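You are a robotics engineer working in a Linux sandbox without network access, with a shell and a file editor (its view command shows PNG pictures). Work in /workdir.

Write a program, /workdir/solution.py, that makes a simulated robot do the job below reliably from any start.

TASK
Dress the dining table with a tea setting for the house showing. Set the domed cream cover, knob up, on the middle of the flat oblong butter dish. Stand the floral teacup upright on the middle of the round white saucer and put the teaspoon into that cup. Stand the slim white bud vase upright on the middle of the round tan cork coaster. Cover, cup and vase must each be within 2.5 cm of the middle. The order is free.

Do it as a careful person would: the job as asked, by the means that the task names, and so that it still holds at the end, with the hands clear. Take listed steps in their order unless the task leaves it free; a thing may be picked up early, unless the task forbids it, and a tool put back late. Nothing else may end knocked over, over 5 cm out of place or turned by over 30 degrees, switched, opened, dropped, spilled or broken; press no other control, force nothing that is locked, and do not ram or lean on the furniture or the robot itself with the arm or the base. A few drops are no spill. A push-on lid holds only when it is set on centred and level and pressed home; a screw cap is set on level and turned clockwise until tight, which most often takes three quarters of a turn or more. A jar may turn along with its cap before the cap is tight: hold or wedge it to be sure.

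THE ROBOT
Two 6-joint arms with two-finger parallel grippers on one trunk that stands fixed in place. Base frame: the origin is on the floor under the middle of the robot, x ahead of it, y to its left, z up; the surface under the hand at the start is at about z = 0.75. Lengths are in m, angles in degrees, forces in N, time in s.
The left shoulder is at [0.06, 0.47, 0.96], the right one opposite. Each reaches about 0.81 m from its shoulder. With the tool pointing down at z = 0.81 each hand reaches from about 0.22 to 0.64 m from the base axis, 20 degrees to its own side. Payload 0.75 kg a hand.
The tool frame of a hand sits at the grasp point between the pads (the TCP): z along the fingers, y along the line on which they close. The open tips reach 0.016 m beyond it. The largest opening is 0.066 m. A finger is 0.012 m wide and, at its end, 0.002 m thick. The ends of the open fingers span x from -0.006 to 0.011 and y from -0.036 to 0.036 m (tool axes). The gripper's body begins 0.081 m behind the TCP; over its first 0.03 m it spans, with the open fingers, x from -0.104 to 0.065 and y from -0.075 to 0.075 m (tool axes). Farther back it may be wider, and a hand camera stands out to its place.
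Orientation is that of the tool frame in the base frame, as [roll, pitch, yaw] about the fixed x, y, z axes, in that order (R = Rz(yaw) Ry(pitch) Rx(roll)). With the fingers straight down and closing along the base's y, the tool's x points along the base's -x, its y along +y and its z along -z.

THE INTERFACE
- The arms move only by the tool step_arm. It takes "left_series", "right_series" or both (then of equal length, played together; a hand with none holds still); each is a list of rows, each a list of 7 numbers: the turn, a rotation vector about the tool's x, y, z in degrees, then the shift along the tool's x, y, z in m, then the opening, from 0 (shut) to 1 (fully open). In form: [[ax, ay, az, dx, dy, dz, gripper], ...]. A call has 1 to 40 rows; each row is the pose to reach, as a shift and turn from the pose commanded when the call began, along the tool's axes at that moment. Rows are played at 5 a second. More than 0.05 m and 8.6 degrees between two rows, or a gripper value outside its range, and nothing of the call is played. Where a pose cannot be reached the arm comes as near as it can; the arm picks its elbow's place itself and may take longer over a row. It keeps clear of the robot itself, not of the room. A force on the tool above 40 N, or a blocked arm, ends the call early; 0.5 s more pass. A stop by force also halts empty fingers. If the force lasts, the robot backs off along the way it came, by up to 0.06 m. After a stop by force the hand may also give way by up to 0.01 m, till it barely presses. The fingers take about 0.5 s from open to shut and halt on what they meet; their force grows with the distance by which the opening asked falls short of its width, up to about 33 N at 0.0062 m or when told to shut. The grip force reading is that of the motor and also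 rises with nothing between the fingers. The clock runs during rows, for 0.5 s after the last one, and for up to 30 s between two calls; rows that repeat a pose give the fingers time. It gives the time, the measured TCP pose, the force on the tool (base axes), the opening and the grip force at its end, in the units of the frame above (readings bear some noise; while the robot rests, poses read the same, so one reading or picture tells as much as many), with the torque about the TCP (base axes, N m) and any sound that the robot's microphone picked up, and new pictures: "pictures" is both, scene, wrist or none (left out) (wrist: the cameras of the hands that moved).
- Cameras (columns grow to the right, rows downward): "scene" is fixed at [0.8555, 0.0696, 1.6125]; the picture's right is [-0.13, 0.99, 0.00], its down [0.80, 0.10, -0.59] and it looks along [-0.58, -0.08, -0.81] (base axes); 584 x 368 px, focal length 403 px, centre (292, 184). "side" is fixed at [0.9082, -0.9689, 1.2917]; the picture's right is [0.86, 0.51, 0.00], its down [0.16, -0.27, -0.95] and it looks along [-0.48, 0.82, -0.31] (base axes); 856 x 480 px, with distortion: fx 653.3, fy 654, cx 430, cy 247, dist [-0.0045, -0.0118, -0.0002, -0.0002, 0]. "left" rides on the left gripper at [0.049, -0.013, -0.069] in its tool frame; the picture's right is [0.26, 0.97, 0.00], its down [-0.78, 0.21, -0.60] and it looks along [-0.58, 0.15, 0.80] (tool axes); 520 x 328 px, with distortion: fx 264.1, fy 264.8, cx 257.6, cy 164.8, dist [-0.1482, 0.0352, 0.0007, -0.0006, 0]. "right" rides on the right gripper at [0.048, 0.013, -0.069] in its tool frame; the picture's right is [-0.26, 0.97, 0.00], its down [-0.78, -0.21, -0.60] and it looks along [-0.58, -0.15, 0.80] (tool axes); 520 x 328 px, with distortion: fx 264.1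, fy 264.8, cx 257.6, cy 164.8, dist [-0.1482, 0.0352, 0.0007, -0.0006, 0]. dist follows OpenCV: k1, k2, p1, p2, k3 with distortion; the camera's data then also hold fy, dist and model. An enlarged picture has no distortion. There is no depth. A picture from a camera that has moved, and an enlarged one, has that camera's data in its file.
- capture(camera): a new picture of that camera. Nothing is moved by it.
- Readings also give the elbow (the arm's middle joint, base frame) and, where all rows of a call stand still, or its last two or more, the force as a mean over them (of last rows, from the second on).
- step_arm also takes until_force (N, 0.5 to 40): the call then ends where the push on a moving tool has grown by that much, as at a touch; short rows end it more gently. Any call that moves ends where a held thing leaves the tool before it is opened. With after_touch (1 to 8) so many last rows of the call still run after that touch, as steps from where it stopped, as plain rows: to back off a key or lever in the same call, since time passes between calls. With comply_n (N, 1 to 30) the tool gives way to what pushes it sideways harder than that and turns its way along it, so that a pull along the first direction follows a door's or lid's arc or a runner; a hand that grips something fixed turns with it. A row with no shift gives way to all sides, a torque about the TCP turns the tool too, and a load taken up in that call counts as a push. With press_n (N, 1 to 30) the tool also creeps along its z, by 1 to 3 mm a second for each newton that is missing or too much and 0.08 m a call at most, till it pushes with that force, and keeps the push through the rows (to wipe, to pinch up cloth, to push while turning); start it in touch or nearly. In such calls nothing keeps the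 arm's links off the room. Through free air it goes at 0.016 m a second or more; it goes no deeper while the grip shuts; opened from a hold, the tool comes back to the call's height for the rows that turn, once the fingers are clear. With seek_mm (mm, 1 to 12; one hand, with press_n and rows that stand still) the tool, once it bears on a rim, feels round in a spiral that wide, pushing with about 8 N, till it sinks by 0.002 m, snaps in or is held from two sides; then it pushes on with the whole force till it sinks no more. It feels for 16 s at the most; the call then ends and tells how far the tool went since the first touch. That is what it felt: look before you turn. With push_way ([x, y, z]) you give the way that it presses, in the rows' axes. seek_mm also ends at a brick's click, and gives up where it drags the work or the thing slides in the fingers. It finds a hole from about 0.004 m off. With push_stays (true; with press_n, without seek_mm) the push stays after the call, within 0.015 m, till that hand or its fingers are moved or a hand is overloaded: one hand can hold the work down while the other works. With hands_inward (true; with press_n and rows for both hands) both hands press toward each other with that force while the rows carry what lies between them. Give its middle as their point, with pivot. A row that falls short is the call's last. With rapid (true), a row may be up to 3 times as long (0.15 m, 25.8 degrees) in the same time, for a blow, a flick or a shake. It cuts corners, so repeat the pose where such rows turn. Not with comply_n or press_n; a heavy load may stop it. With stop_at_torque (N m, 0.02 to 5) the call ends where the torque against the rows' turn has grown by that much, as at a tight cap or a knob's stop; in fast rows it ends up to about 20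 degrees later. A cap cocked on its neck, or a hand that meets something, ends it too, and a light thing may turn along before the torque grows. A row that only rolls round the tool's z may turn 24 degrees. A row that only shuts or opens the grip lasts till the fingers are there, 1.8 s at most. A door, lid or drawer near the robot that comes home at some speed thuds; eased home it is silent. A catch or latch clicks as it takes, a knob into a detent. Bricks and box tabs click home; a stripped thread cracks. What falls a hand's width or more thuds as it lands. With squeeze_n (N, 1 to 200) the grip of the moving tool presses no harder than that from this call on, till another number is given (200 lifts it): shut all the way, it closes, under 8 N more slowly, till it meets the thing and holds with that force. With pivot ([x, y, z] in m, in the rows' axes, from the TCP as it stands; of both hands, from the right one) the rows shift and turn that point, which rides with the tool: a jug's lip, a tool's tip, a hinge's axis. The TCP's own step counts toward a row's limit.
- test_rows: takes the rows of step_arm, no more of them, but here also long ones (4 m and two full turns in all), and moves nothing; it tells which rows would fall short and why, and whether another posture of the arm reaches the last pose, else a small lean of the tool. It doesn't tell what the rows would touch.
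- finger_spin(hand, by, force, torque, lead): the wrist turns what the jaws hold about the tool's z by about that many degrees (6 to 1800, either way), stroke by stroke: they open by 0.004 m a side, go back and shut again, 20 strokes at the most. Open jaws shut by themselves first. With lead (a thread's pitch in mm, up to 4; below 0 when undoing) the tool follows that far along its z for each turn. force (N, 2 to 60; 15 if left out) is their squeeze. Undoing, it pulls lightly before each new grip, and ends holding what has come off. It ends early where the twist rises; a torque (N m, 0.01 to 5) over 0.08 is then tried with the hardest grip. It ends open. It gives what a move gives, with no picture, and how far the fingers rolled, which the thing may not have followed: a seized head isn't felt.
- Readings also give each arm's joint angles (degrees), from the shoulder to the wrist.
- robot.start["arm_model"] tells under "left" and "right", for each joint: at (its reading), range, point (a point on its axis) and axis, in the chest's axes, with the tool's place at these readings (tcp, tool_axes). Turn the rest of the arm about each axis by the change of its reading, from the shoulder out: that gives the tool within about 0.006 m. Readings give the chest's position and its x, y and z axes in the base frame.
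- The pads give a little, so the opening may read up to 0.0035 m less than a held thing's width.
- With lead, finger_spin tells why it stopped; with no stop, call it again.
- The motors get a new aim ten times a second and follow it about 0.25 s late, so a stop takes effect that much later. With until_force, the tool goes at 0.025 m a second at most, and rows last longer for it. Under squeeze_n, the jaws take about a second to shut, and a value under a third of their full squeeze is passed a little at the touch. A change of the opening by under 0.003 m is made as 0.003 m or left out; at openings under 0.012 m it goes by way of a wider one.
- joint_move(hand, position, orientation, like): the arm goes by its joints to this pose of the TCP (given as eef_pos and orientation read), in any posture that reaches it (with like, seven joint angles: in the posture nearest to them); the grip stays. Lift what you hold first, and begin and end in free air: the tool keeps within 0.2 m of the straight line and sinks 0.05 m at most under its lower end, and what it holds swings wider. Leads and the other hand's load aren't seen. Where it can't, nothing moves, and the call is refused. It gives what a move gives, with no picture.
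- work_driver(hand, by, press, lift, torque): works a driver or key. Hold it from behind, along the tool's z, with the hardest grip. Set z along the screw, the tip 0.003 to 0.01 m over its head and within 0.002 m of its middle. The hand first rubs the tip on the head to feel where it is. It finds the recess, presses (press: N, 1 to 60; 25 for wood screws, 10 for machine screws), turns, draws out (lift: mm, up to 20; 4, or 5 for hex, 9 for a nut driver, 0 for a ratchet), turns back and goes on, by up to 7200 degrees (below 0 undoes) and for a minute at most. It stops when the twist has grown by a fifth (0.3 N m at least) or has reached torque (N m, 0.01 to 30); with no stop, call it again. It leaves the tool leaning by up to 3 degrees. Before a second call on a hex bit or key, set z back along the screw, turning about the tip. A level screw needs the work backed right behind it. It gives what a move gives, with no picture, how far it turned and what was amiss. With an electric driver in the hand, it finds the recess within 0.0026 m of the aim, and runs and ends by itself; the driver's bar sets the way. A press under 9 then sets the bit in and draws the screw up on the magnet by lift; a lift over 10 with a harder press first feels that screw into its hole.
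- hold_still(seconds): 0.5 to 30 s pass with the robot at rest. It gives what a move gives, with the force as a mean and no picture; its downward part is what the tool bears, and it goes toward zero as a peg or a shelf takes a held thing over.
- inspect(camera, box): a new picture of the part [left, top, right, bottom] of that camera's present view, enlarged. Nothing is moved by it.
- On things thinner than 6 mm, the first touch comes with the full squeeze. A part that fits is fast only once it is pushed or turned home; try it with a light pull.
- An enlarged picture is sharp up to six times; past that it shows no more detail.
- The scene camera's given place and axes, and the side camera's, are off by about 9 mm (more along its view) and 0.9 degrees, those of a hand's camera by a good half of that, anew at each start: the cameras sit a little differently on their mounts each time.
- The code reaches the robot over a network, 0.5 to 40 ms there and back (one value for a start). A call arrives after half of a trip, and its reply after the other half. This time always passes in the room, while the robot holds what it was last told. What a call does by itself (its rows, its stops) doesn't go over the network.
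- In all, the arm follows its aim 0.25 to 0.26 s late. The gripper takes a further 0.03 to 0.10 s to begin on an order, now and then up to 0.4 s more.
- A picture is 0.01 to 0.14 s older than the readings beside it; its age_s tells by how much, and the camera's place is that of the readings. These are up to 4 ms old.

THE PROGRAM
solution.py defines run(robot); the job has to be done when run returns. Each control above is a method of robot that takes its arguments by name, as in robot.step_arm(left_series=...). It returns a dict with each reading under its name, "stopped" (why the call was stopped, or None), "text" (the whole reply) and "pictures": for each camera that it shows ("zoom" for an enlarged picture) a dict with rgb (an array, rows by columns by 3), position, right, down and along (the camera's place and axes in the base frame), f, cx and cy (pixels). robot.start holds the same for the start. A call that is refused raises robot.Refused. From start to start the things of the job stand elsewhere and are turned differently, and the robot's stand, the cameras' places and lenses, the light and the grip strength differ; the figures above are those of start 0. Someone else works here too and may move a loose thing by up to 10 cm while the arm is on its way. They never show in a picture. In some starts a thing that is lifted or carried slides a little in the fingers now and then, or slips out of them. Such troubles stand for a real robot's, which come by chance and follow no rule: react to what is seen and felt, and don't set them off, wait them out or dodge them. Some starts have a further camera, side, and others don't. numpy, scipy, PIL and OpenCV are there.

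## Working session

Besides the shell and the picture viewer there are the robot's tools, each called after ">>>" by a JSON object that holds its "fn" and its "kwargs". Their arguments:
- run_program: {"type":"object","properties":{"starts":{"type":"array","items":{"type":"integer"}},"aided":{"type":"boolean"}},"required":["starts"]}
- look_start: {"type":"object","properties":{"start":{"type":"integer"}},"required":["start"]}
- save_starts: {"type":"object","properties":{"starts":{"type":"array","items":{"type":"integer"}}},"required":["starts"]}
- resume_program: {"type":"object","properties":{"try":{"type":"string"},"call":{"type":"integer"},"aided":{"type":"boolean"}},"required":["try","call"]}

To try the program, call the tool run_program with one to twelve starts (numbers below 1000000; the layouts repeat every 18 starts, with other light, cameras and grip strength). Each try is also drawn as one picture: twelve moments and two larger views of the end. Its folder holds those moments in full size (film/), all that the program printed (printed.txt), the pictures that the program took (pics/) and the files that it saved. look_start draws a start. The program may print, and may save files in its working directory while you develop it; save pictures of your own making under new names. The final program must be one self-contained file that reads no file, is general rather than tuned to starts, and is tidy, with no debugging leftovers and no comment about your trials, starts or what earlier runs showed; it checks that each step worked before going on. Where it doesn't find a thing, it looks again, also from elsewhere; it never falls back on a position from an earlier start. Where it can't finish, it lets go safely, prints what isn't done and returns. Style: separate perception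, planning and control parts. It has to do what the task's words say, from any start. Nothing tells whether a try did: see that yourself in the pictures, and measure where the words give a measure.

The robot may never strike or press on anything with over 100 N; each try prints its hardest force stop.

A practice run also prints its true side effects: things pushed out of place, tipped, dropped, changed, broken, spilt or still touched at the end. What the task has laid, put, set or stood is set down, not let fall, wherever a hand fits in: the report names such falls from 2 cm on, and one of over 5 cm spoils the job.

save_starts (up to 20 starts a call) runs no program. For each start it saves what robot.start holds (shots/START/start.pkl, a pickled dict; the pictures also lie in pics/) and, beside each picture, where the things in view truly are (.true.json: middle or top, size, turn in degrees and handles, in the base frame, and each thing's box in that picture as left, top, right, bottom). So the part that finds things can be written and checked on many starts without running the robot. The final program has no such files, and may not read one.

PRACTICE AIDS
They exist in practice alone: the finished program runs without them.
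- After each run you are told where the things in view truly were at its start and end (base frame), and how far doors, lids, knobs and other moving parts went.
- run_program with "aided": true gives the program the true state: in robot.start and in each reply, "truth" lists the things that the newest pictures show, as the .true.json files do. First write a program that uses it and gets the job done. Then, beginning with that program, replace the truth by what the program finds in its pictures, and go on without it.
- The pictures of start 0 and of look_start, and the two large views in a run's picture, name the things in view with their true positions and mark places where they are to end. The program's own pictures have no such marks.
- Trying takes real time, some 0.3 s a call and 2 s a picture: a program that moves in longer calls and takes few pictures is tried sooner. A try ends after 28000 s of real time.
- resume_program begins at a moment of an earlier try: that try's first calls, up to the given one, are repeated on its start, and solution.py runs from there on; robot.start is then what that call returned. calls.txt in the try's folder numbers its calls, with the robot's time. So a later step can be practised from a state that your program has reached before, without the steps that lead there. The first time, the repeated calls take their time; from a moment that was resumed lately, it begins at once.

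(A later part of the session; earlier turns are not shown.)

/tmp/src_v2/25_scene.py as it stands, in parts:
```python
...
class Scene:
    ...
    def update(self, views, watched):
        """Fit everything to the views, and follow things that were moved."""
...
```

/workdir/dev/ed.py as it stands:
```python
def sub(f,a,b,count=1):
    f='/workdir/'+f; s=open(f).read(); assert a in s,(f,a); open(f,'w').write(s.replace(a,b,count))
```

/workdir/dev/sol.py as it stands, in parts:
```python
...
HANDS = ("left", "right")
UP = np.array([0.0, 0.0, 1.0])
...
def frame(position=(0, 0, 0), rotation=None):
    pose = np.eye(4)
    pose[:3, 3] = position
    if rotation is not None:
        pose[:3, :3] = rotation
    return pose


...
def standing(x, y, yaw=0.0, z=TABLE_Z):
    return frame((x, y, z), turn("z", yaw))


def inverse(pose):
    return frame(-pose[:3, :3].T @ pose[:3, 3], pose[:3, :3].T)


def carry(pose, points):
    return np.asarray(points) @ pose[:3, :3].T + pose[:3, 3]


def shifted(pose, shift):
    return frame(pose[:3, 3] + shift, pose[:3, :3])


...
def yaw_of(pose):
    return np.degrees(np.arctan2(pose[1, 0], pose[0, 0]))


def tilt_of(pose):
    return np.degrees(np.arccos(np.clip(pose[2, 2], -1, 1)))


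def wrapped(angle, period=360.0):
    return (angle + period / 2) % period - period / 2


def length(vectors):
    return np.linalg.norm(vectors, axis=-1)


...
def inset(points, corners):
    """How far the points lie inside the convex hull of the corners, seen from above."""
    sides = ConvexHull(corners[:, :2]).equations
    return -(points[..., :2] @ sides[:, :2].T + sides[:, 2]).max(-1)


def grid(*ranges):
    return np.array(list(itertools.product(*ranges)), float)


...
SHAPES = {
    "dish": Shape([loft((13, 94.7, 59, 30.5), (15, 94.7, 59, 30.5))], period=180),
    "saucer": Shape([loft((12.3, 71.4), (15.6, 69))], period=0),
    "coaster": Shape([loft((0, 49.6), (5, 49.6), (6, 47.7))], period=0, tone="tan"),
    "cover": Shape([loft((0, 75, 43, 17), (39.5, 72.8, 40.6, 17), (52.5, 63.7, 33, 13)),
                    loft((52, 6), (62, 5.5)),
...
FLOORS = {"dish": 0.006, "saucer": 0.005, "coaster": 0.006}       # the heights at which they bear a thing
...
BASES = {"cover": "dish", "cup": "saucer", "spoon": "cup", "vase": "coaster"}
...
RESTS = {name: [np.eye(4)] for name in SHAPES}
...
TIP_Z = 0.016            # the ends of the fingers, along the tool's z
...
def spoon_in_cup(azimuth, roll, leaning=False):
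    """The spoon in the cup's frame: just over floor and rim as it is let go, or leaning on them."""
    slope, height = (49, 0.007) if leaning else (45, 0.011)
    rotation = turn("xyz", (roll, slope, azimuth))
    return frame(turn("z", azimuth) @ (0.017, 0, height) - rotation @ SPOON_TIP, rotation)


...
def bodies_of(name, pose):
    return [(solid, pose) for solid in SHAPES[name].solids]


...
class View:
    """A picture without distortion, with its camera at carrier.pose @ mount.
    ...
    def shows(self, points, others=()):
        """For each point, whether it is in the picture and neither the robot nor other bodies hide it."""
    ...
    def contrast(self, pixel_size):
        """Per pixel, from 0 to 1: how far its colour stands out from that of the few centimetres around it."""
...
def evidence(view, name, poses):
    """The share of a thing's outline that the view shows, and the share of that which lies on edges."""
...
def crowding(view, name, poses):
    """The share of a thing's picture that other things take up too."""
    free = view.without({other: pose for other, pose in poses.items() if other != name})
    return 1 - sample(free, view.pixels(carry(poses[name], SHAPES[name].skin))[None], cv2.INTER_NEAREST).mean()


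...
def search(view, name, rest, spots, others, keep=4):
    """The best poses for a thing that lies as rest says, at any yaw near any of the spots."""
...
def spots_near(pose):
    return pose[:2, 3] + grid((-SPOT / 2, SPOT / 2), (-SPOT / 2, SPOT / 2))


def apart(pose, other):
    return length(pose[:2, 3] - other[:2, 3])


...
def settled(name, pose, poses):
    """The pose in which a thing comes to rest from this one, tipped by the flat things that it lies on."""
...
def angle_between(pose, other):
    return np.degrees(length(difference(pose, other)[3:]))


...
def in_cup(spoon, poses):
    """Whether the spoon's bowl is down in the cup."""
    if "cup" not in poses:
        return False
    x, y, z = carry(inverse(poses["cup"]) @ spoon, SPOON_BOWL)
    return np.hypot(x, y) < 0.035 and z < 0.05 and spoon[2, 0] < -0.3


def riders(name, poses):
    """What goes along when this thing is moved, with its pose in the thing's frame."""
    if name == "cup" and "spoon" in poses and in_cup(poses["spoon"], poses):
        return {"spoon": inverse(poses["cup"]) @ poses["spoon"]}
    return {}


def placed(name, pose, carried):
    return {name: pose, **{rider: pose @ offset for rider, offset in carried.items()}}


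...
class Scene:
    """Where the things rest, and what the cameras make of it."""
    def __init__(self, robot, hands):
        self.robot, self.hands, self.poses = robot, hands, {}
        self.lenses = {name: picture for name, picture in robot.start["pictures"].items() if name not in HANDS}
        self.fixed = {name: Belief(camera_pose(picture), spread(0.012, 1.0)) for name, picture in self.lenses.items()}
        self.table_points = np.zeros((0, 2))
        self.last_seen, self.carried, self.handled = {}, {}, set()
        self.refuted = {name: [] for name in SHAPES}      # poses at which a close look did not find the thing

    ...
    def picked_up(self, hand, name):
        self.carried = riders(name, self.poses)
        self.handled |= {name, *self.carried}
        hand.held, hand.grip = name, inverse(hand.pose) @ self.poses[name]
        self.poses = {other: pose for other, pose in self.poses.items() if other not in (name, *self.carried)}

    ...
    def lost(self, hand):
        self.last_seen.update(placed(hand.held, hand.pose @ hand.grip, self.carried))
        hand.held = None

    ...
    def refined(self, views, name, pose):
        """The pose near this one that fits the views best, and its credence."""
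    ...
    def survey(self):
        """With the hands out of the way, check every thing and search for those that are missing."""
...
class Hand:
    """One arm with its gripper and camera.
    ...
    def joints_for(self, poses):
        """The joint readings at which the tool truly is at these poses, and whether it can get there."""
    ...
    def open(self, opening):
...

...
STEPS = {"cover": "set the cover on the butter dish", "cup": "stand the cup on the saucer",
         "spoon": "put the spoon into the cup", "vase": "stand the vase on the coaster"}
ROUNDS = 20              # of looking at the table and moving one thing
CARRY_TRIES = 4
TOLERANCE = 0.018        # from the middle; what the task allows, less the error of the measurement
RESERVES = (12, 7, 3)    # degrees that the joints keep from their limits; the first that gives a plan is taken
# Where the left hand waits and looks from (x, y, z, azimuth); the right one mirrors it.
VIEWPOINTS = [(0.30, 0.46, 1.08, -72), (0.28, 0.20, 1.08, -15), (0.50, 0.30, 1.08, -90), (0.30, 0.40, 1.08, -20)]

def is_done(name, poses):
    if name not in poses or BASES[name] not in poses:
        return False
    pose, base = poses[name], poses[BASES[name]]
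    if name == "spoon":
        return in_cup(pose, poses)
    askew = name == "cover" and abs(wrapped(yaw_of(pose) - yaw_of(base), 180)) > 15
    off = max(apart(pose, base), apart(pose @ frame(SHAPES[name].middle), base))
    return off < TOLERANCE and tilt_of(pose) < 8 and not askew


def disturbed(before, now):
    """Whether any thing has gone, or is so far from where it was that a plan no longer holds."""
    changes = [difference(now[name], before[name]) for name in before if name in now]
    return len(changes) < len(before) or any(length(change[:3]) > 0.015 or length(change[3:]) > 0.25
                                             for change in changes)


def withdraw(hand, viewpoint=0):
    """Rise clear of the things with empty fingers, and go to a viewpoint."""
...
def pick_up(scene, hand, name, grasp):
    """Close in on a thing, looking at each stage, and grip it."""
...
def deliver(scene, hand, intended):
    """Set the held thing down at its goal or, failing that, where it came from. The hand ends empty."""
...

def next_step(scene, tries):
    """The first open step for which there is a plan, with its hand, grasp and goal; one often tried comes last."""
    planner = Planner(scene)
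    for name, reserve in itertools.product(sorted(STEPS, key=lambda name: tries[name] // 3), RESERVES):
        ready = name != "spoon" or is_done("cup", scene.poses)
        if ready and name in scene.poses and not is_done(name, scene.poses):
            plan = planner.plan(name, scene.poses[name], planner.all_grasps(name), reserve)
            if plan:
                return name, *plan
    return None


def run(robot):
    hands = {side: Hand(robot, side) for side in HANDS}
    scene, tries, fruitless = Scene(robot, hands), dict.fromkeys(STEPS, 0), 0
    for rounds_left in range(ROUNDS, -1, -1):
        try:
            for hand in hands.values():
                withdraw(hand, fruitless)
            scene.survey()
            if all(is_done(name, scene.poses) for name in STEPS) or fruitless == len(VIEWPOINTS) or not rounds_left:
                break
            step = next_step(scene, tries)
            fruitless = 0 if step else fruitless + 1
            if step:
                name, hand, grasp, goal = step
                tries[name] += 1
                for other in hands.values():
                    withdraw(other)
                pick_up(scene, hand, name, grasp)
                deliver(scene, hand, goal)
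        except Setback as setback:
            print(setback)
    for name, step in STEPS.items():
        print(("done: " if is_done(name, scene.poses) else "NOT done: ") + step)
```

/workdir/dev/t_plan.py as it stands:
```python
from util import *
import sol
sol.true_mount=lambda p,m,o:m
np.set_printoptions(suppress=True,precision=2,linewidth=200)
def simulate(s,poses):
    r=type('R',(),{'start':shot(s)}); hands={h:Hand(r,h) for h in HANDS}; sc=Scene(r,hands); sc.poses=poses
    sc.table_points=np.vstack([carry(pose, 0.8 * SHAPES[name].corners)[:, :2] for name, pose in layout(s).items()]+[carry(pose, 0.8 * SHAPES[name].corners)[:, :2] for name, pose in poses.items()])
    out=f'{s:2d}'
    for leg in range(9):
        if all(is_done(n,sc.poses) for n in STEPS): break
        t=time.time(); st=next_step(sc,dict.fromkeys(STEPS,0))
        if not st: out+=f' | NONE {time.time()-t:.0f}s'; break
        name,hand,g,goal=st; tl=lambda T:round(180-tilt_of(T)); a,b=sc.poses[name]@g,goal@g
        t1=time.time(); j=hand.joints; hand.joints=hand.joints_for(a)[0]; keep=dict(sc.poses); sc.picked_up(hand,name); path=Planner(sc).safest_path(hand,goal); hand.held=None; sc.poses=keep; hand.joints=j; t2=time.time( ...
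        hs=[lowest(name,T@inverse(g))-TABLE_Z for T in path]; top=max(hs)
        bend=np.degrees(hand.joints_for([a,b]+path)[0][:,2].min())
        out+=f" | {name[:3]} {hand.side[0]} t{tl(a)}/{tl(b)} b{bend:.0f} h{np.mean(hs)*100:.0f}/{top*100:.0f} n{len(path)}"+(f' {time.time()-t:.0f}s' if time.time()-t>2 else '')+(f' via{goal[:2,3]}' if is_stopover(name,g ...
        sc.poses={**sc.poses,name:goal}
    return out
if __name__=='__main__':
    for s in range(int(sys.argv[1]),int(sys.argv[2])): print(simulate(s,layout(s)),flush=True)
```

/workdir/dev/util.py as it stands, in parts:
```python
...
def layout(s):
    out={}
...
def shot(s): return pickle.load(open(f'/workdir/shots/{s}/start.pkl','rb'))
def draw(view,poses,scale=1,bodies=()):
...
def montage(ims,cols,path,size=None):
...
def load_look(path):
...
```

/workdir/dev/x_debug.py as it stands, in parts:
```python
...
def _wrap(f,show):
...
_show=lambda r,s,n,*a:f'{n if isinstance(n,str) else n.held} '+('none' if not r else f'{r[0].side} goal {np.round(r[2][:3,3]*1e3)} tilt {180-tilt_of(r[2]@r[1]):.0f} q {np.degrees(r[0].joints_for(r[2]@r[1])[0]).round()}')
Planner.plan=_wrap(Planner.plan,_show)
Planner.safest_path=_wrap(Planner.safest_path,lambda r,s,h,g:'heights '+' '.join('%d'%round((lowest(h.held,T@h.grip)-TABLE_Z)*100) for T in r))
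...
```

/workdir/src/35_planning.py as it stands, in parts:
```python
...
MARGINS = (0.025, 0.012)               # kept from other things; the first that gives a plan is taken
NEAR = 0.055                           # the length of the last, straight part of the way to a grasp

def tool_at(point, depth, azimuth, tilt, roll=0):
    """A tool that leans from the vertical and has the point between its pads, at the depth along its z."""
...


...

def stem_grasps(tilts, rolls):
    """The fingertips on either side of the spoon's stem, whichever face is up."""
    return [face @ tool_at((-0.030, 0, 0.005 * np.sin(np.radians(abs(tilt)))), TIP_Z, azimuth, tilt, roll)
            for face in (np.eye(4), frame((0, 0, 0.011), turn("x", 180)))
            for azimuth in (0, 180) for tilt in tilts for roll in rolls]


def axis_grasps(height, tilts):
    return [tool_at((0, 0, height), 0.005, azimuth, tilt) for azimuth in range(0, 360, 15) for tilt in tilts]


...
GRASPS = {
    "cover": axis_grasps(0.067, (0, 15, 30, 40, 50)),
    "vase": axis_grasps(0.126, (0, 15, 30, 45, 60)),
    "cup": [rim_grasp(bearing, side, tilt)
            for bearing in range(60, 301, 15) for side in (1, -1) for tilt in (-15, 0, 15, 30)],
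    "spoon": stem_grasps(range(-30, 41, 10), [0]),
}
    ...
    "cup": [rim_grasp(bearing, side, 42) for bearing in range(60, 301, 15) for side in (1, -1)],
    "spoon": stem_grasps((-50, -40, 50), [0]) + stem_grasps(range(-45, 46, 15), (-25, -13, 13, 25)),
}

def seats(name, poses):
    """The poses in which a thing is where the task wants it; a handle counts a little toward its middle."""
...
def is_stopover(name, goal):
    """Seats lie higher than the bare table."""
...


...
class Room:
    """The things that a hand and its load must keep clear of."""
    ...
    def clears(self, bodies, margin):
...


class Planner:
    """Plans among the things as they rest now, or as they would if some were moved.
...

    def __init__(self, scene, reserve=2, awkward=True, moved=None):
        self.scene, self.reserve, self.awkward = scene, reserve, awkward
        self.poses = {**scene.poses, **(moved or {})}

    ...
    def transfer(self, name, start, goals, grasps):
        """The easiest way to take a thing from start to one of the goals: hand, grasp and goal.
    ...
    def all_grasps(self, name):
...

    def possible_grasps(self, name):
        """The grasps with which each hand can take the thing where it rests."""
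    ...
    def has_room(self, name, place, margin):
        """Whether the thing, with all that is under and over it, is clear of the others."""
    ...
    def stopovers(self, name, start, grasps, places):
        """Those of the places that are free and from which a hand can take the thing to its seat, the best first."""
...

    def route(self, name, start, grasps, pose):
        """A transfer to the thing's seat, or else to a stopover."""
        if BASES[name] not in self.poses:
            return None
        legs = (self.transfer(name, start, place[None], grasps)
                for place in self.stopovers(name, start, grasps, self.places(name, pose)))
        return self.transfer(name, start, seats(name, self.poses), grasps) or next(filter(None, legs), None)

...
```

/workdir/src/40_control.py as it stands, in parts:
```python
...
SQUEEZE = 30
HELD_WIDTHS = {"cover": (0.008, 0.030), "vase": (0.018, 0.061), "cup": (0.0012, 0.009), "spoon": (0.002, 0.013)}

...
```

```bash
cd /workdir && python3 - <<'E'
import sys; sys.path.insert(0,'dev')
from ed import sub
f='src/35_planning.py'
s=open(f).read()
a=s.index('    def route')
s=s[:a]+'''    def to_stopover(self, name, start, grasps, places):
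        legs = (self.transfer(name, start, place[None], grasps)
                for place in self.stopovers(name, start, grasps, places))
        return next(filter(None, legs), None)

    def plan(self, name):
        """A transfer of a resting thing to its seat, or else to a stopover."""
        start = self.poses[name]
        return (self.transfer(name, start, seats(name, self.poses), self.all_grasps(name)) or
                self.to_stopover(name, start, self.possible_grasps(name), self.places(name, start)))

    def goal_of_held(self, hand, intended):
        """Where the held thing is to go: to the stopover that was intended, if it was one and is still free."""
        name, grasps = hand.held, {hand: inverse(hand.grip)[None]}
        stopover = is_stopover(name, intended) and self.has_room(name, intended, 0.005)
        leg = self.transfer(name, None, intended[None], grasps) if stopover else None
        if not leg and BASES[name] in self.poses:
            leg = (self.transfer(name, None, seats(name, self.poses), grasps) or
                   self.to_stopover(name, None, grasps, self.places(name, hand.pose @ hand.grip)))
        return leg[2] if leg else None

    def aside(self, name, spot, distance):
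        """A transfer that takes a thing at least this far from a spot."""
        places = self.places(name, self.poses[name])
        places = places[length(places[:, :2, 3] - spot[:2, 3]) > distance]
        return self.to_stopover(name, self.poses[name], self.possible_grasps(name), places)


def is_done(name, poses):
    if name not in poses or BASES[name] not in poses:
        return False
    pose, base = poses[name], poses[BASES[name]]
    if name == "spoon":
        return in_cup(pose, poses)
    askew = name == "cover" and abs(wrapped(yaw_of(pose) - yaw_of(base), 180)) > 15
    off = max(apart(pose, base), apart(pose @ frame(SHAPES[name].middle), base))
    return off < TOLERANCE and tilt_of(pose) < 8 and not askew


class Agenda:
    """Chooses the next step: a thing with the hand, grasp and goal for it."""

    def __init__(self, scene):
        self.scene, self.order = scene, list(BASES)
        self.tries, self.rooms_made = dict.fromkeys(BASES, 0), dict.fromkeys(BASES, 0)

    def open_steps(self):
        """The things that are not in place; those that were often tried come last."""
        names = [name for name in self.order if not is_done(name, self.scene.poses)]
        return sorted(names, key=lambda name: self.tries[name] // 3)

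    def advance(self):
        """A step that brings a thing to its place, or nearer to it."""
        for name, effort in itertools.product(self.open_steps(), EFFORTS):
            plan = {name, BASES[name]} <= set(self.scene.poses) and Planner(self.scene, *effort).plan(name)
            if plan:
                self.tries[name] += 1
                return name, *plan
        return None

    def make_room(self):
        """A step that takes away what blocks a thing, or may hide one that was dropped. That thing then goes first."""
        poses, dropped = self.scene.poses, self.scene.dropped
        for name in self.open_steps():
            spot = poses.get(name, dropped.get(name))
            if spot is None or self.rooms_made[name] >= (2 if name in poses else 1):
                continue
            near = [other for other in BASES if other in poses and BASES[other] in poses and other != name
                    and not SHAPES[other].flat and apart(poses[other], spot) < SHAPES[other].radius + 0.1]
            near.sort(key=lambda other: apart(poses[other], spot))
            for other, effort, distance in itertools.product(near, EFFORTS[::3], (0.2, 0.14)):
                plan = Planner(self.scene, *effort).aside(other, spot, distance)
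                if plan and (name not in poses or BASES[name] not in poses or
                             Planner(self.scene, *EFFORTS[-1], moved={other: plan[2]}).plan(name)):
                    self.order.sort(key=lambda first: first != name)
                    self.tries[name], self.rooms_made[name] = 0, self.rooms_made[name] + 1
                    return other, *plan
        return None
'''
s=s.replace('''NEAR = 0.055 ''','''EFFORTS = ((12, False), (7, False), (7, True), (3, True))     # settings of the planner, tried in this order
TOLERANCE = 0.018                      # from the middle: what the task allows, less the error of the measurement
NEAR = 0.055 ''')
s=s.replace('def __init__(self, scene, reserve=2, awkward=True, moved=None):','def __init__(self, scene, reserve=2, awkward=True, moved=None):')
open(f,'w').write(s)
f='src/50_task.py'
s=open(f).read()
a=s.index('def is_done'); b=s.index('def disturbed'); s=s[:a]+s[b:]
a=s.index('TOLERANCE ='); b=s.index('# Where the left hand'); s=s[:a]+s[b:]
a=s.index('def next_step')
s=s[:a]+'''def run(robot):
    hands = {side: Hand(robot, side) for side in HANDS}
    scene = Scene(robot, hands)
    agenda, fruitless = Agenda(scene), 0
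    for rounds_left in range(ROUNDS, -1, -1):
        try:
            for hand in hands.values():
                withdraw(hand, fruitless)
            scene.survey()
            if not agenda.open_steps() or fruitless == len(VIEWPOINTS) or not rounds_left:
                break
            step = agenda.advance() or (agenda.make_room() if fruitless else None)
            fruitless = 0 if step else fruitless + 1
            if step:
                name, hand, grasp, goal = step
                for other in hands.values():
                    withdraw(other)
                pick_up(scene, hand, name, grasp)
                deliver(scene, hand, goal)
        except Setback as setback:
            print(setback)
    for name, step in STEPS.items():
        print(("done: " if is_done(name, scene.poses) else "NOT done: ") + step)
'''
open(f,'w').write(s)
f='src/25_scene.py'
sub(f,'''        self.last_seen, self.carried, self.handled = {}, {}, set()
''','''        self.last_seen, self.dropped, self.carried, self.handled = {}, {}, {}, set()
''')
sub(f,'''        self.handled |= {name, *self.carried}
''','''        self.handled |= {name, *self.carried}
        self.dropped.pop(name, None)
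''')
sub(f,'''        self.last_seen.update(placed(hand.held, hand.pose @ hand.grip, self.carried))
''','''        self.dropped[hand.held] = hand.pose @ hand.grip
        self.last_seen.update(placed(hand.held, hand.pose @ hand.grip, self.carried))
''')
open('dev/t_plan.py','w').write('''from util import *
import sol
sol.true_mount=lambda p,m,o:m
np.set_printoptions(suppress=True,precision=2,linewidth=200)
def simulate(s,poses):
    r=type('R',(),{'start':shot(s)}); hands={h:Hand(r,h) for h in HANDS}; sc=Scene(r,hands); sc.poses=poses
    sc.table_points=np.vstack([carry(pose, 0.8 * SHAPES[name].corners)[:, :2] for name, pose in layout(s).items()]+[carry(pose, 0.8 * SHAPES[name].corners)[:, :2] for name, pose in poses.items()])
    out=f'{s:2d}'; ag=Agenda(sc)
    for leg in range(10):
        if not ag.open_steps(): break
        t=time.time(); st=ag.advance(); room=not st; st=st or ag.make_room()
        if not st: out+=f' | NONE {ag.open_steps()} {time.time()-t:.0f}s'; break
        name,hand,g,goal=st; tl=lambda T:round(180-tilt_of(T)); a,b=sc.poses[name]@g,goal@g
        bend=np.degrees(hand.joints_for([a,b])[0][:,2].min())
        awk=not any(np.allclose(g,x) for x in GRASPS[name])
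        out+=f" | {'ASIDE ' if room else ''}{name[:3]}{'*' if awk else ''} {hand.side[0]} t{tl(a)}/{tl(b)} b{bend:.0f}"+(f' {time.time()-t:.0f}s' if time.time()-t>3 else '')+(f' via' if is_stopover(name,goal) else '')
        if name=='spoon' and not is_stopover(name,goal): goal=shifted(goal,-0.003*UP)
        sc.poses={**sc.poses,**placed(name,goal,riders(name,sc.poses))}
    else: out+=' | NONE loop'
    return out
def free(name,pose,poses):
    others={k:v for k,v in poses.items() if k!=name}
    return Room(others,FLOORS if name in('spoon',) else ()).clears(bodies_of(name,pose),0.002) and 0.3<pose[0,3]<0.72
def scenario(kind,seed):
    rng=np.random.default_rng(seed); s=seed%18; poses=layout(s)
    def seat(n): S=seats(n,poses); poses[n]=S[np.argmin([angle_between(x,poses[n]) for x in S])]
    while True:
        if kind=='moved':
            name=list(BASES)[rng.integers(4)] if rng.random()<0.75 else list(FLOORS)[rng.integers(3)]
            a=rng.uniform(0,6.3); pose=shifted(poses[name],rng.uniform(0.05,0.1)*np.array([np.cos(a),np.sin(a),0]))
            if (inset(Room(poses,[name]).points,carry(pose,SHAPES[name].corners))<-0.01).all() and 0.3<pose[0,3]<0.72: break
        else:
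            name=kind; seat('cover'); seat('cup')
            p=poses[name][:2,3]+rng.random()*(poses[BASES[name]][:2,3]-poses[name][:2,3])+rng.normal(0,0.03 if name=='spoon' else 0.06,2)
            pose=settled(name,standing(*p,rng.uniform(0,360))@RESTS[name][rng.integers(2) if name=='spoon' else 1],poses)
            if free(name,pose,poses) and not in_cup(pose,poses) and (name!='spoon' or apart(pose,poses['cup'])>0.04): break
    poses[name]=pose
    if kind=='vase': poses['spoon']=poses['cup']@spoon_in_cup(180,0,True)
    return s,poses,f'{kind} {seed} {name} {pose[:2,3]} y{yaw_of(pose@inverse(RESTS[name][-1] if tilt_of(pose)>45 else np.eye(4))):.0f} t{tilt_of(pose):.0f}:'
if __name__=='__main__':
    for k in range(int(sys.argv[2]),int(sys.argv[3])):
        s,poses,text=(k,layout(k),'') if sys.argv[1]=='plain' else scenario(sys.argv[1],k)
        print(text,simulate(s,poses),flush=True)
''')
sub('dev/x_debug.py','Planner.plan=_wrap(Planner.plan,_show)','Planner.plan=_wrap(Planner.plan,_show); Planner.aside=_wrap(Planner.aside,_show)')
E
python3 dev/build.py x_debug; cd dev; export OMP_NUM_THREADS=1; (timeout 500 python3 t_plan.py spoon 0 36 > /tmp/p0.txt 2>&1 &  timeout 500 python3 t_plan.py vase 0 36 > /tmp/p1.txt 2>&1; wait); cat /tmp/p0.txt /tmp/p1.txt | sed 's/| vas r t[0-9/]* b[0-9]*$//'
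```

```text
spoon 0 spoon [0.35 0.  ] y-165 t7:  0 | vas r t0/0 b57 | ASIDE cup l t10/10 b52 4s via | spo l t5/35 b46 | cup l t10/10 b60
spoon 1 spoon [ 0.4  -0.04] y-18 t2:  1 | spo* r t39/25 b55 
spoon 2 spoon [ 0.32 -0.18] y33 t0:  2 | spo r t0/45 b46 
spoon 3 spoon [ 0.31 -0.01] y-95 t10:  3 | spo l t19/55 b41 
spoon 4 spoon [0.35 0.01] y-46 t175:  4 | spo* l t27/37 b56 
spoon 5 spoon [ 0.34 -0.11] y18 t0:  5 | spo r t10/35 b46 
spoon 6 spoon [ 0.42 -0.23] y136 t19:  6 | spo r t32/25 b78 
spoon 7 spoon [ 0.37 -0.13] y-75 t8:  7 | spo r t3/35 b71 
spoon 8 spoon [ 0.34 -0.15] y-76 t176:  8 | spo r t6/35 b70 
spoon 9 spoon [ 0.31 -0.06] y2 t0:  9 | spo r t10/35 b54 
spoon 10 spoon [ 0.38 -0.06] y153 t176: 10 | spo r t6/35 b49 
spoon 11 spoon [ 0.45 -0.05] y10 t0: 11 | spo r t10/35 b52 
spoon 12 spoon [0.33 0.02] y-37 t0: 12 | spo l t10/35 b64 
spoon 13 spoon [0.32 0.  ] y94 t0: 13 | spo r t0/45 b47 
spoon 14 spoon [ 0.32 -0.  ] y-50 t9: 14 | spo* r t35/25 b54 
spoon 15 spoon [0.39 0.04] y16 t0: 15 | spo l t20/25 b66 
spoon 16 spoon [ 0.34 -0.06] y65 t167: 16 | spo r t8/55 b49 
spoon 17 spoon [ 0.4  -0.17] y-95 t8: 17 | spo r t8/45 b55 
spoon 18 spoon [ 0.32 -0.02] y-33 t176:  0 | spo l t16/25 b47 
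spoon 19 spoon [ 0.4  -0.05] y22 t12:  1 | spo l t28/25 b39 
spoon 20 spoon [ 0.38 -0.12] y-172 t0:  2 | spo r t10/35 b60 
spoon 21 spoon [ 0.42 -0.02] y32 t0:  3 | spo r t20/20 b72 via | spo r t0/45 b49 
spoon 22 spoon [ 0.33 -0.04] y-125 t2:  4 | spo l t10/35 b48 
spoon 23 spoon [ 0.34 -0.04] y41 t0:  5 | spo r t20/25 b57 
spoon 24 spoon [ 0.35 -0.2 ] y-177 t9:  6 | spo r t19/55 b55 
spoon 25 spoon [ 0.35 -0.16] y132 t0:  7 | spo r t20/25 b62 
spoon 26 spoon [ 0.37 -0.09] y-161 t164:  8 | spo* r t31/25 b55 
spoon 27 spoon [ 0.42 -0.06] y-50 t2:  9 | vas r t15/15 b46 | ASIDE cup l t10/10 b52 via | spo l t18/25 b47 | cup l t10/10 b48
spoon 28 spoon [ 0.35 -0.09] y-168 t0: 10 | spo r t10/35 b48 
spoon 29 spoon [ 0.42 -0.1 ] y95 t176: 11 | spo r t16/25 b51 
spoon 30 spoon [0.37 0.03] y-147 t0: 12 | spo l t0/45 b56 
spoon 31 spoon [ 0.35 -0.2 ] y-8 t176: 13 | spo r t6/35 b54 
spoon 32 spoon [0.4  0.07] y-62 t172: 14 | vas r t15/15 b46 3s | ASIDE cup l t10/10 b52 4s via | spo l t15/35 b48 | cup l t10/10 b52
spoon 33 spoon [0.37 0.06] y72 t164: 15 | spo l t19/15 b46 
spoon 34 spoon [ 0.3  -0.04] y-145 t176: 16 | spo* r t27/37 b53 
spoon 35 spoon [ 0.44 -0.12] y-19 t8: 17 | spo r t8/45 b55 
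vase 0 vase [ 0.63 -0.22] y-127 t94:  0 
vase 1 vase [ 0.52 -0.19] y-18 t94:  1 | vas* r t16/16 b44 via 
vase 2 vase [ 0.48 -0.39] y20 t94:  2 | vas* r t4/4 b64 via | vas* r t29/65 b88
vase 3 vase [ 0.41 -0.4 ] y58 t94:  3 
vase 4 vase [ 0.36 -0.27] y63 t94:  4 | vas* r t29/65 b63
vase 5 vase [ 0.46 -0.32] y16 t94:  5 | vas* r t4/4 b67 via 
vase 6 vase [ 0.68 -0.5 ] y135 t94:  6 
vase 7 vase [ 0.34 -0.38] y-4 t94:  7 
vase 8 vase [ 0.7  -0.36] y152 t94:  8 
vase 9 vase [ 0.48 -0.34] y23 t94:  9 | vas* r t4/4 b62 via 
vase 10 vase [ 0.47 -0.09] y-57 t94: 10 
vase 11 vase [ 0.51 -0.23] y10 t94: 11 | vas* r t21/21 b66 via 
vase 12 vase [ 0.61 -0.12] y163 t94: 12 
vase 13 vase [ 0.5 -0.2] y1 t94: 13 | vas* r t16/16 b41 via 
vase 14 vase [ 0.32 -0.24] y-50 t94: 14 
vase 15 vase [ 0.47 -0.39] y16 t94: 15 | vas* r t29/65 b33
vase 16 vase [ 0.48 -0.22] y125 t94: 16 | vas* r t29/65 b67
vase 17 vase [ 0.62 -0.21] y-95 t94: 17 
vase 18 vase [ 0.62 -0.21] y-95 t94:  0 
vase 19 vase [ 0.55 -0.23] y22 t94:  1 | vas* r t21/21 b53 via 
vase 20 vase [ 0.65 -0.22] y-172 t94:  2 | vas* r t41/65 b83
vase 21 vase [ 0.35 -0.33] y32 t94:  3 | vas* r t29/65 b71
vase 22 vase [ 0.4  -0.23] y-125 t94:  4 
vase 23 vase [ 0.45 -0.32] y126 t94:  5 
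vase 24 vase [ 0.51 -0.42] y20 t94:  6 | vas* r t4/4 b56 via 
vase 25 vase [ 0.58 -0.31] y132 t94:  7 
vase 26 vase [ 0.58 -0.34] y123 t94:  8 
vase 27 vase [ 0.56 -0.22] y116 t94:  9 | vas* r t4/4 b42 via 
vase 28 vase [ 0.58 -0.12] y-18 t94: 10 | vas* r t25/25 b34 via 
vase 29 vase [ 0.51 -0.36] y95 t94: 11 
vase 30 vase [ 0.61 -0.08] y-147 t94: 12 
vase 31 vase [ 0.54 -0.27] y-115 t94: 13 
vase 32 vase [ 0.59 -0.19] y116 t94: 14 | vas* r t41/65 b54
vase 33 vase [ 0.52 -0.36] y18 t94: 15 | vas* r t4/4 b47 via 
vase 34 vase [ 0.48 -0.19] y-52 t94: 16 
vase 35 vase [ 0.6  -0.27] y-33 t94: 17 | vas* r t16/16 b24 3s via 
```

```bash
cd /workdir/dev; export OMP_NUM_THREADS=1; (timeout 560 python3 t_plan.py moved 0 110 > /tmp/p0.txt 2>&1 &  (timeout 200 python3 t_plan.py plain 0 18 > /tmp/p2.txt 2>&1; timeout 400 python3 t_plan.py spoon 36 130 > /tmp/p1.txt 2>&1); wait); wc -l /tmp/p[012].txt; grep -h "NONE\|Error" /tmp/p[012].txt; echo; grep -h "\*\|ASIDE" /tmp/p0.txt /tmp/p2.txt | cut -c1-200; grep -c ASIDE /tmp/p1.txt; grep -c via /tmp/p2.txt
```

```text
  110 /tmp/p0.txt
   94 /tmp/p1.txt
   18 /tmp/p2.txt
  222 total
spoon 48 spoon [0.36 0.07] y171 t0: 12 | vas r t30/30 b40 | NONE ['spoon'] 8s
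spoon 78 spoon [ 0.36 -0.17] y-59 t20:  6 | vas r t15/15 b53 | NONE ['spoon'] 8s
spoon 105 spoon [0.38 0.04] y-140 t0: 15 | vas r t15/15 b57 | NONE ['spoon'] 11s
spoon 106 spoon [ 0.36 -0.04] y-131 t0: 16 | vas r t0/0 b68 | NONE ['spoon'] 15s

moved 49 dish [0.66 0.02] y90 t0: 13 | cov* l t57/57 b31 | cup l t10/10 b51 | spo r t0/45 b47 | vas r t0/0 b58
10
6
```

```bash
cd /workdir && grep -h "^.*shut width" runs/011_*/log.txt | awk '{print $5}' | sort -n | uniq -c | awk '{printf "%s:%s ",$2,$1}'; python3 - <<'E'
import sys; sys.path.insert(0,'dev')
from ed import sub
f='src/35_planning.py'
s=open(f).read()
a=s.index('def stem_grasps'); b=s.index('def axis_grasps')
s=s[:a]+'''def stem_grasps(point, tilts, rolls):
    """The fingertips on either side of a point of the spoon's stem and a little below it, whichever face is up."""
    grasps = []
    for rest, azimuth, tilt, roll in itertools.product(RESTS["spoon"], (0, 180), tilts, rolls):
        x, y, z = carry(rest, point)
        tips = (x, y, max(z - 0.007, 0.005 * np.sin(np.radians(abs(tilt)))))
        grasps.append(inverse(rest) @ tool_at(tips, TIP_Z, azimuth, tilt, roll))
    return grasps


'''+s[b:]
s=s.replace('''stem_grasps(range(-30, 41, 10), [0]),''','''stem_grasps((-0.030, 0, 0.004), range(-30, 41, 10), [0]),''')
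s=s.replace('''    "spoon": stem_grasps((-50, -40, 50), [0]) + stem_grasps(range(-45, 46, 15), (-25, -13, 13, 25)),
''','''    "spoon": stem_grasps((-0.030, 0, 0.004), range(-45, 46, 15), (-25, -13, 0, 13, 25)) +
             stem_grasps((-0.052, 0, 0.001), (-25, 0, 25), (-15, 0, 15)) +
             stem_grasps((0.005, 0, 0.010), (-25, 0, 25), (-15, 0, 15)),
''')
open(f,'w').write(s)
sub('src/40_control.py','"spoon": (0.002, 0.013)','"spoon": (0.0012, 0.013)')
E
python3 dev/build.py x_debug; cd dev; export OMP_NUM_THREADS=1; for k in 48 78 105 106; do python3 t_plan.py spoon $k $((k+1)); done
```

```text
0.0:5 2.2:1 2.8:1 3.0:1 3.2:1 3.4:1 3.5:1 3.7:1 4.0:1 6.3:1 6.5:1 6.7:3 7.0:3 22.0:1 22.2:3 22.4:7 22.7:2 27.8:1 28.1:4 28.3:1 28.5:1 spoon 48 spoon [0.36 0.07] y171 t0: 12 | spo* l t29/29 b68 via | spo l t0/45 b65 | vas r t30/30 b40
spoon 78 spoon [ 0.36 -0.17] y-59 t20:  6 | spo* r t26/23 b54 | vas r t15/15 b53
spoon 105 spoon [0.38 0.04] y-140 t0: 15 | spo* l t0/0 b52 via | spo l t20/25 b73 | vas r t15/15 b57
spoon 106 spoon [ 0.36 -0.04] y-131 t0: 16 | spo* r t15/15 b55 via | spo r t10/35 b49 | vas r t0/0 b68
```

```bash
cd /workdir && ls runs/012_start0/ | grep -v look; ls runs/012_start0/pics 2>/dev/null | wc -l; ls runs/012_start0/pics 2>/dev/null | head -8; sed -n 148,158p runs/012_start0/calls.txt | cut -c1-160; du -sh runs; df -h . | tail -1
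```

```text
calls.txt
film
film.png
log.txt
pics
printed.txt
solution.py
512
000_left.json
000_left.png
000_right.json
000_right.png
000_scene.json
000_scene.png
000_side.json
000_side.png
148 278.6 s step_arm
149 284.4 s step_arm
150 284.4 s capture
151 284.5 s capture
152 285.1 s capture
153 285.9 s capture
154 295.6 s inspect
155 325.6 s inspect
156 325.7 s inspect
157 325.9 s inspect
158 326.0 s inspect
1.5G	runs
/dev/vda        252G  3.0G   79G   4% /
```

```bash
cd /workdir && ls runs/012_start0/pics | grep "^15[0-9]\|^14[89]" | tr '\n' ' '; ls runs/012_start0/pics | grep zoom | head -40 | tr '\n' ' '; cat runs/012_start0/pics/$(ls runs/012_start0/pics | grep "zoom.json" | sed -n 12p)
```

```text
148_left.json 148_left.png 154_scene.json 154_scene.png 155_left.json 155_left.png 005_zoom.json 005_zoom.png 009_zoom.json 009_zoom.png 033_zoom.json 033_zoom.png 044_zoom.json 044_zoom.png 073_zoom.json 073_zoom.png 075_zoom.json 075_zoom.png 096_zoom.json 096_zoom.png 100_zoom.json 100_zoom.png 106_zoom.json 106_zoom.png 114_zoom.json 114_zoom.png 119_zoom.json 119_zoom.png 120_zoom.json 120_zoom.png 141_zoom.json 141_zoom.png 173_zoom.json 173_zoom.png 174_zoom.json 174_zoom.png 176_zoom.json 176_zoom.png 177_zoom.json 177_zoom.png 178_zoom.json 178_zoom.png 179_zoom.json 179_zoom.png 180_zoom.json 180_zoom.png {"position": [0.8555, 0.0696, 1.6125], "right": [-0.1286, 0.9917, 0.0], "down": [0.8029, 0.1041, -0.587], "along": [-0.5821, -0.0755, -0.8096], "f": 2026.8, "cx": 427.9, "cy": 30.4, "age_s": 0.067}
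```

```bash
cd /workdir/dev && python3 - <<'E'
from util import *
P='../runs/012_start0/pics/'
import os
print([f for f in sorted(os.listdir(P)) if f.endswith('png') and '165'<f<'182'])
montage([Image.open(P+f) for f in ('173_zoom.png','174_zoom.png')],2,'/tmp/m.png')
E
```

```text
['165_left.png', '169_scene.png', '170_left.png', '171_right.png', '172_side.png', '173_zoom.png', '174_zoom.png', '176_zoom.png', '177_zoom.png', '178_zoom.png', '179_zoom.png', '180_zoom.png', '181_zoom.png']
```

View /tmp/m.png

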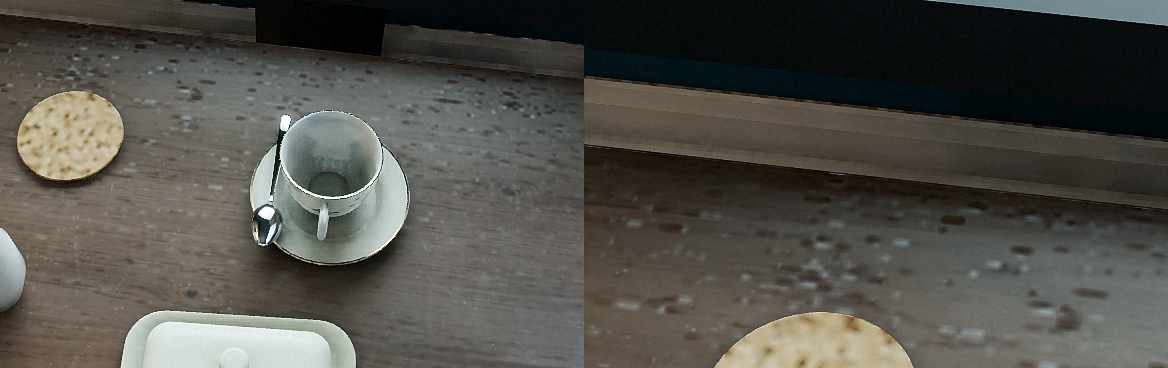

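```bash
cd /workdir/dev && cat > replay.py <<'E'
from util import *
import sol,glob,re,os
sol.true_mount=lambda p,m,o:m
np.set_printoptions(suppress=True,precision=1,linewidth=200)
def picture(path):
    d=json.load(open(path[:-3]+'json')); d['rgb']=np.array(Image.open(path).convert('RGB')); return d
def replay(run,look):
    poses,views,truth=load_look(f'{run}/look{look:02d}.pkl')
    calls={int(m[2]):int(m[1]) for m in re.finditer(r'\[(\d+) \d+s\] LOOK (\d+)',open(run+'/log.txt').read())}
    zooms=[View(picture(f),views[0].carrier) for f in sorted(glob.glob(run+'/pics/*_zoom.png')) if calls.get(look-1,-20)+3<int(os.path.basename(f)[:3])<=calls[look]+30]
    r=type('R',(),{'start':shot(0)}); sc=Scene(r,{}); sc.poses=dict(poses); sc.handled=set(BASES)
    def view(camera,point=None,radius=0.13):
        ok=[z for z in zooms if z.shows(point+0.06*grid((-1,1),(-1,1),[0])).all() and z.focal*radius<1.5*184*1.1]
        v=max(ok,key=lambda z:z.focal) if ok else views[0]; v.camera='scene'; return v
    sc.view=view
    off=np.median([poses[k][:2,3]-truth[k]['centre'][:2] for k in FLOORS if k in poses],0)
    return sc,views,truth,off
def spoon_truth(t,off,poses):
    return settled('spoon',standing(*(t['centre'][:2]+off),t['yaw'])@RESTS['spoon'][t['tilt']>90],poses)
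E
python3 - <<'E'
from replay import *
import re
log=open('../runs/012_start0/log.txt').read()
print(re.findall(r'\[167 \d+s\] LOOK \d+',log))
n=int(re.findall(r'\[167 \d+s\] LOOK (\d+)',log)[0])
sc,views,truth,off=replay('../runs/012_start0',n)
T=spoon_truth(truth['spoon'],off,sc.poses); print(T[:3,3]*1e3,tilt_of(T))
tile=View(picture('../runs/012_start0/pics/173_zoom.png'),views[0].carrier)
P,c=sc.refined(views+[tile],'spoon',T); print(P[:3,3]*1e3,tilt_of(P),c,[np.round(evidence(v,'spoon',{**sc.poses,'spoon':P}),2) for v in views+[tile]], crowding(views[0],'spoon',{**sc.poses,'spoon':P}))
ims=[draw(v,{**sc.poses,'spoon':P}) for v in [tile]+views[1:3]]
ims.append((255*np.dstack([tile.contrast(0.0009)]*3)).astype(np.uint8))
montage(ims,2,'/tmp/m.png')
for mask in (1,0):
    o=sc.others('spoon'); w=View.without
    if not mask: View.without=lambda s,p:w(s,{k:v for k,v in p.items() if k not in FLOORS})
    for rest in RESTS['spoon']:
        print(mask,[(p[:2,3]*1e3).round().tolist()+[round(yaw_of(p))] for p in search(tile,'spoon',rest,spots_near(T),o)])
    View.without=w
E
```

```text
['[167 284s] LOOK 30']
[387.9   2.2 773.5] 174.17249262807053
[387.8   1.9 772.7] 175.71121493483284 0.5129683845292369 [array([0.8, 0.6]), array([0.2, 0.5]), array([1. , 0.5]), array([0.6, 0.7]), array([0.8, 0.8])] 0.9880952380952381
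1 [[448.0, 118.0, -56], [440.0, -18.0, 40], [468.0, 90.0, 128], [464.0, 54.0, 96]]
1 [[472.0, 42.0, 96], [504.0, -110.0, -96], [468.0, 90.0, 128], [472.0, 34.0, -96]]
0 [[375.0, -6.0, 0], [416.0, -2.0, -168], [456.0, 54.0, 104], [416.0, 7.0, 32]]
0 [[380.0, -6.0, 0], [404.0, 118.0, 176], [460.0, 54.0, 104], [432.0, 2.0, -168]]
```

View /tmp/m.png

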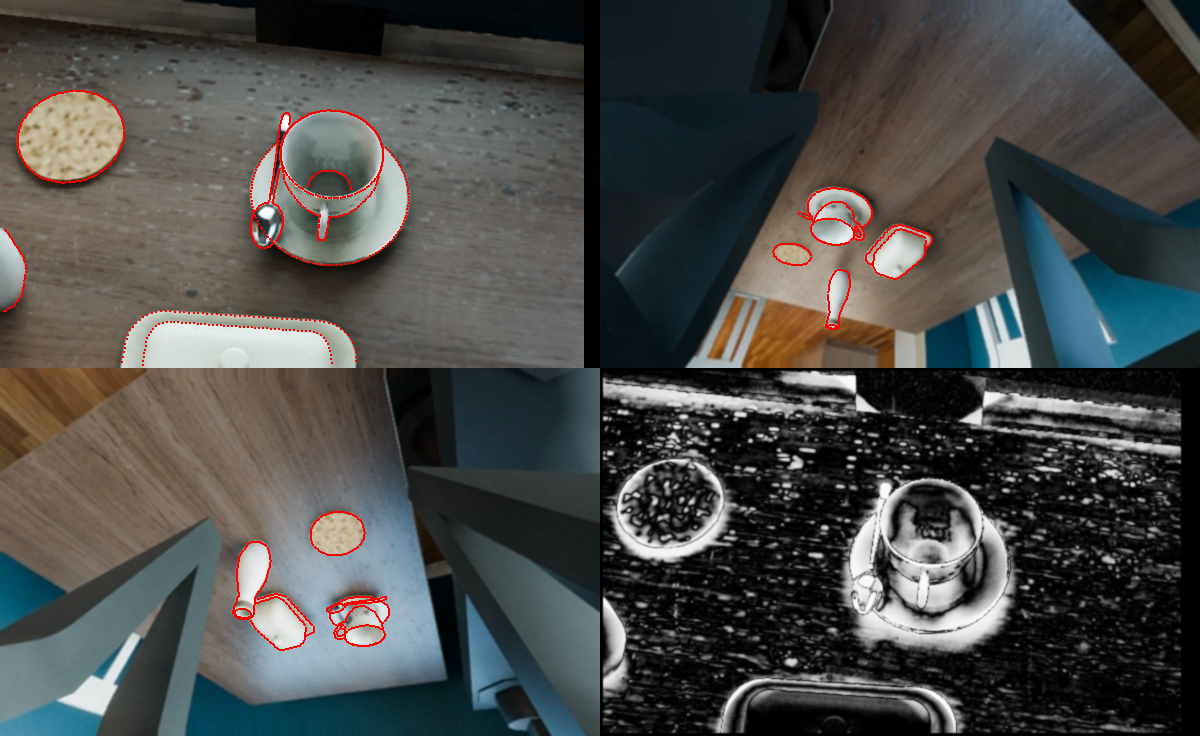

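```bash
cd /workdir/dev && python3 - <<'E'
from replay import *
ims=[]
for s in (0,4,2,1):
    run=f'../runs/012_start{s}'; log=open(run+'/log.txt').read().split('\n')
    surveys=[(i,int(re.search(r'LOOK (\d+)',l)[1])) for i,l in enumerate(log) if re.search(r'LOOK \d+ dis:\S+/\S+/',l)]
    d=[i for i,l in enumerate(log) if 'DROPPED spoon' in l][-1]
    a=[n for i,n in surveys if i<d][-1]; b=[n for i,n in surveys if i>d][0]
    A=load_look(f'{run}/look{a:02d}.pkl')[1][0].image; B=load_look(f'{run}/look{b:02d}.pkl')[1][0].image
    print(s,a,b,np.median(B/(A+1)),np.median(length(B-A)))
    gap=(length(B-A)/(length(A)+100))**2
    ims.append((255*np.dstack([cv2.GaussianBlur(gap/(gap+0.1**2),(0,0),0.7)]*3)).astype(np.uint8))
montage(ims,2,'/tmp/m.png')
E
```

```text
0 25 30 0.98675495 2.236068
4 20 25 0.98507464 1.7320508
2 32 37 0.9876543 1.7320508
1 27 32 0.9888268 3.1622777
```

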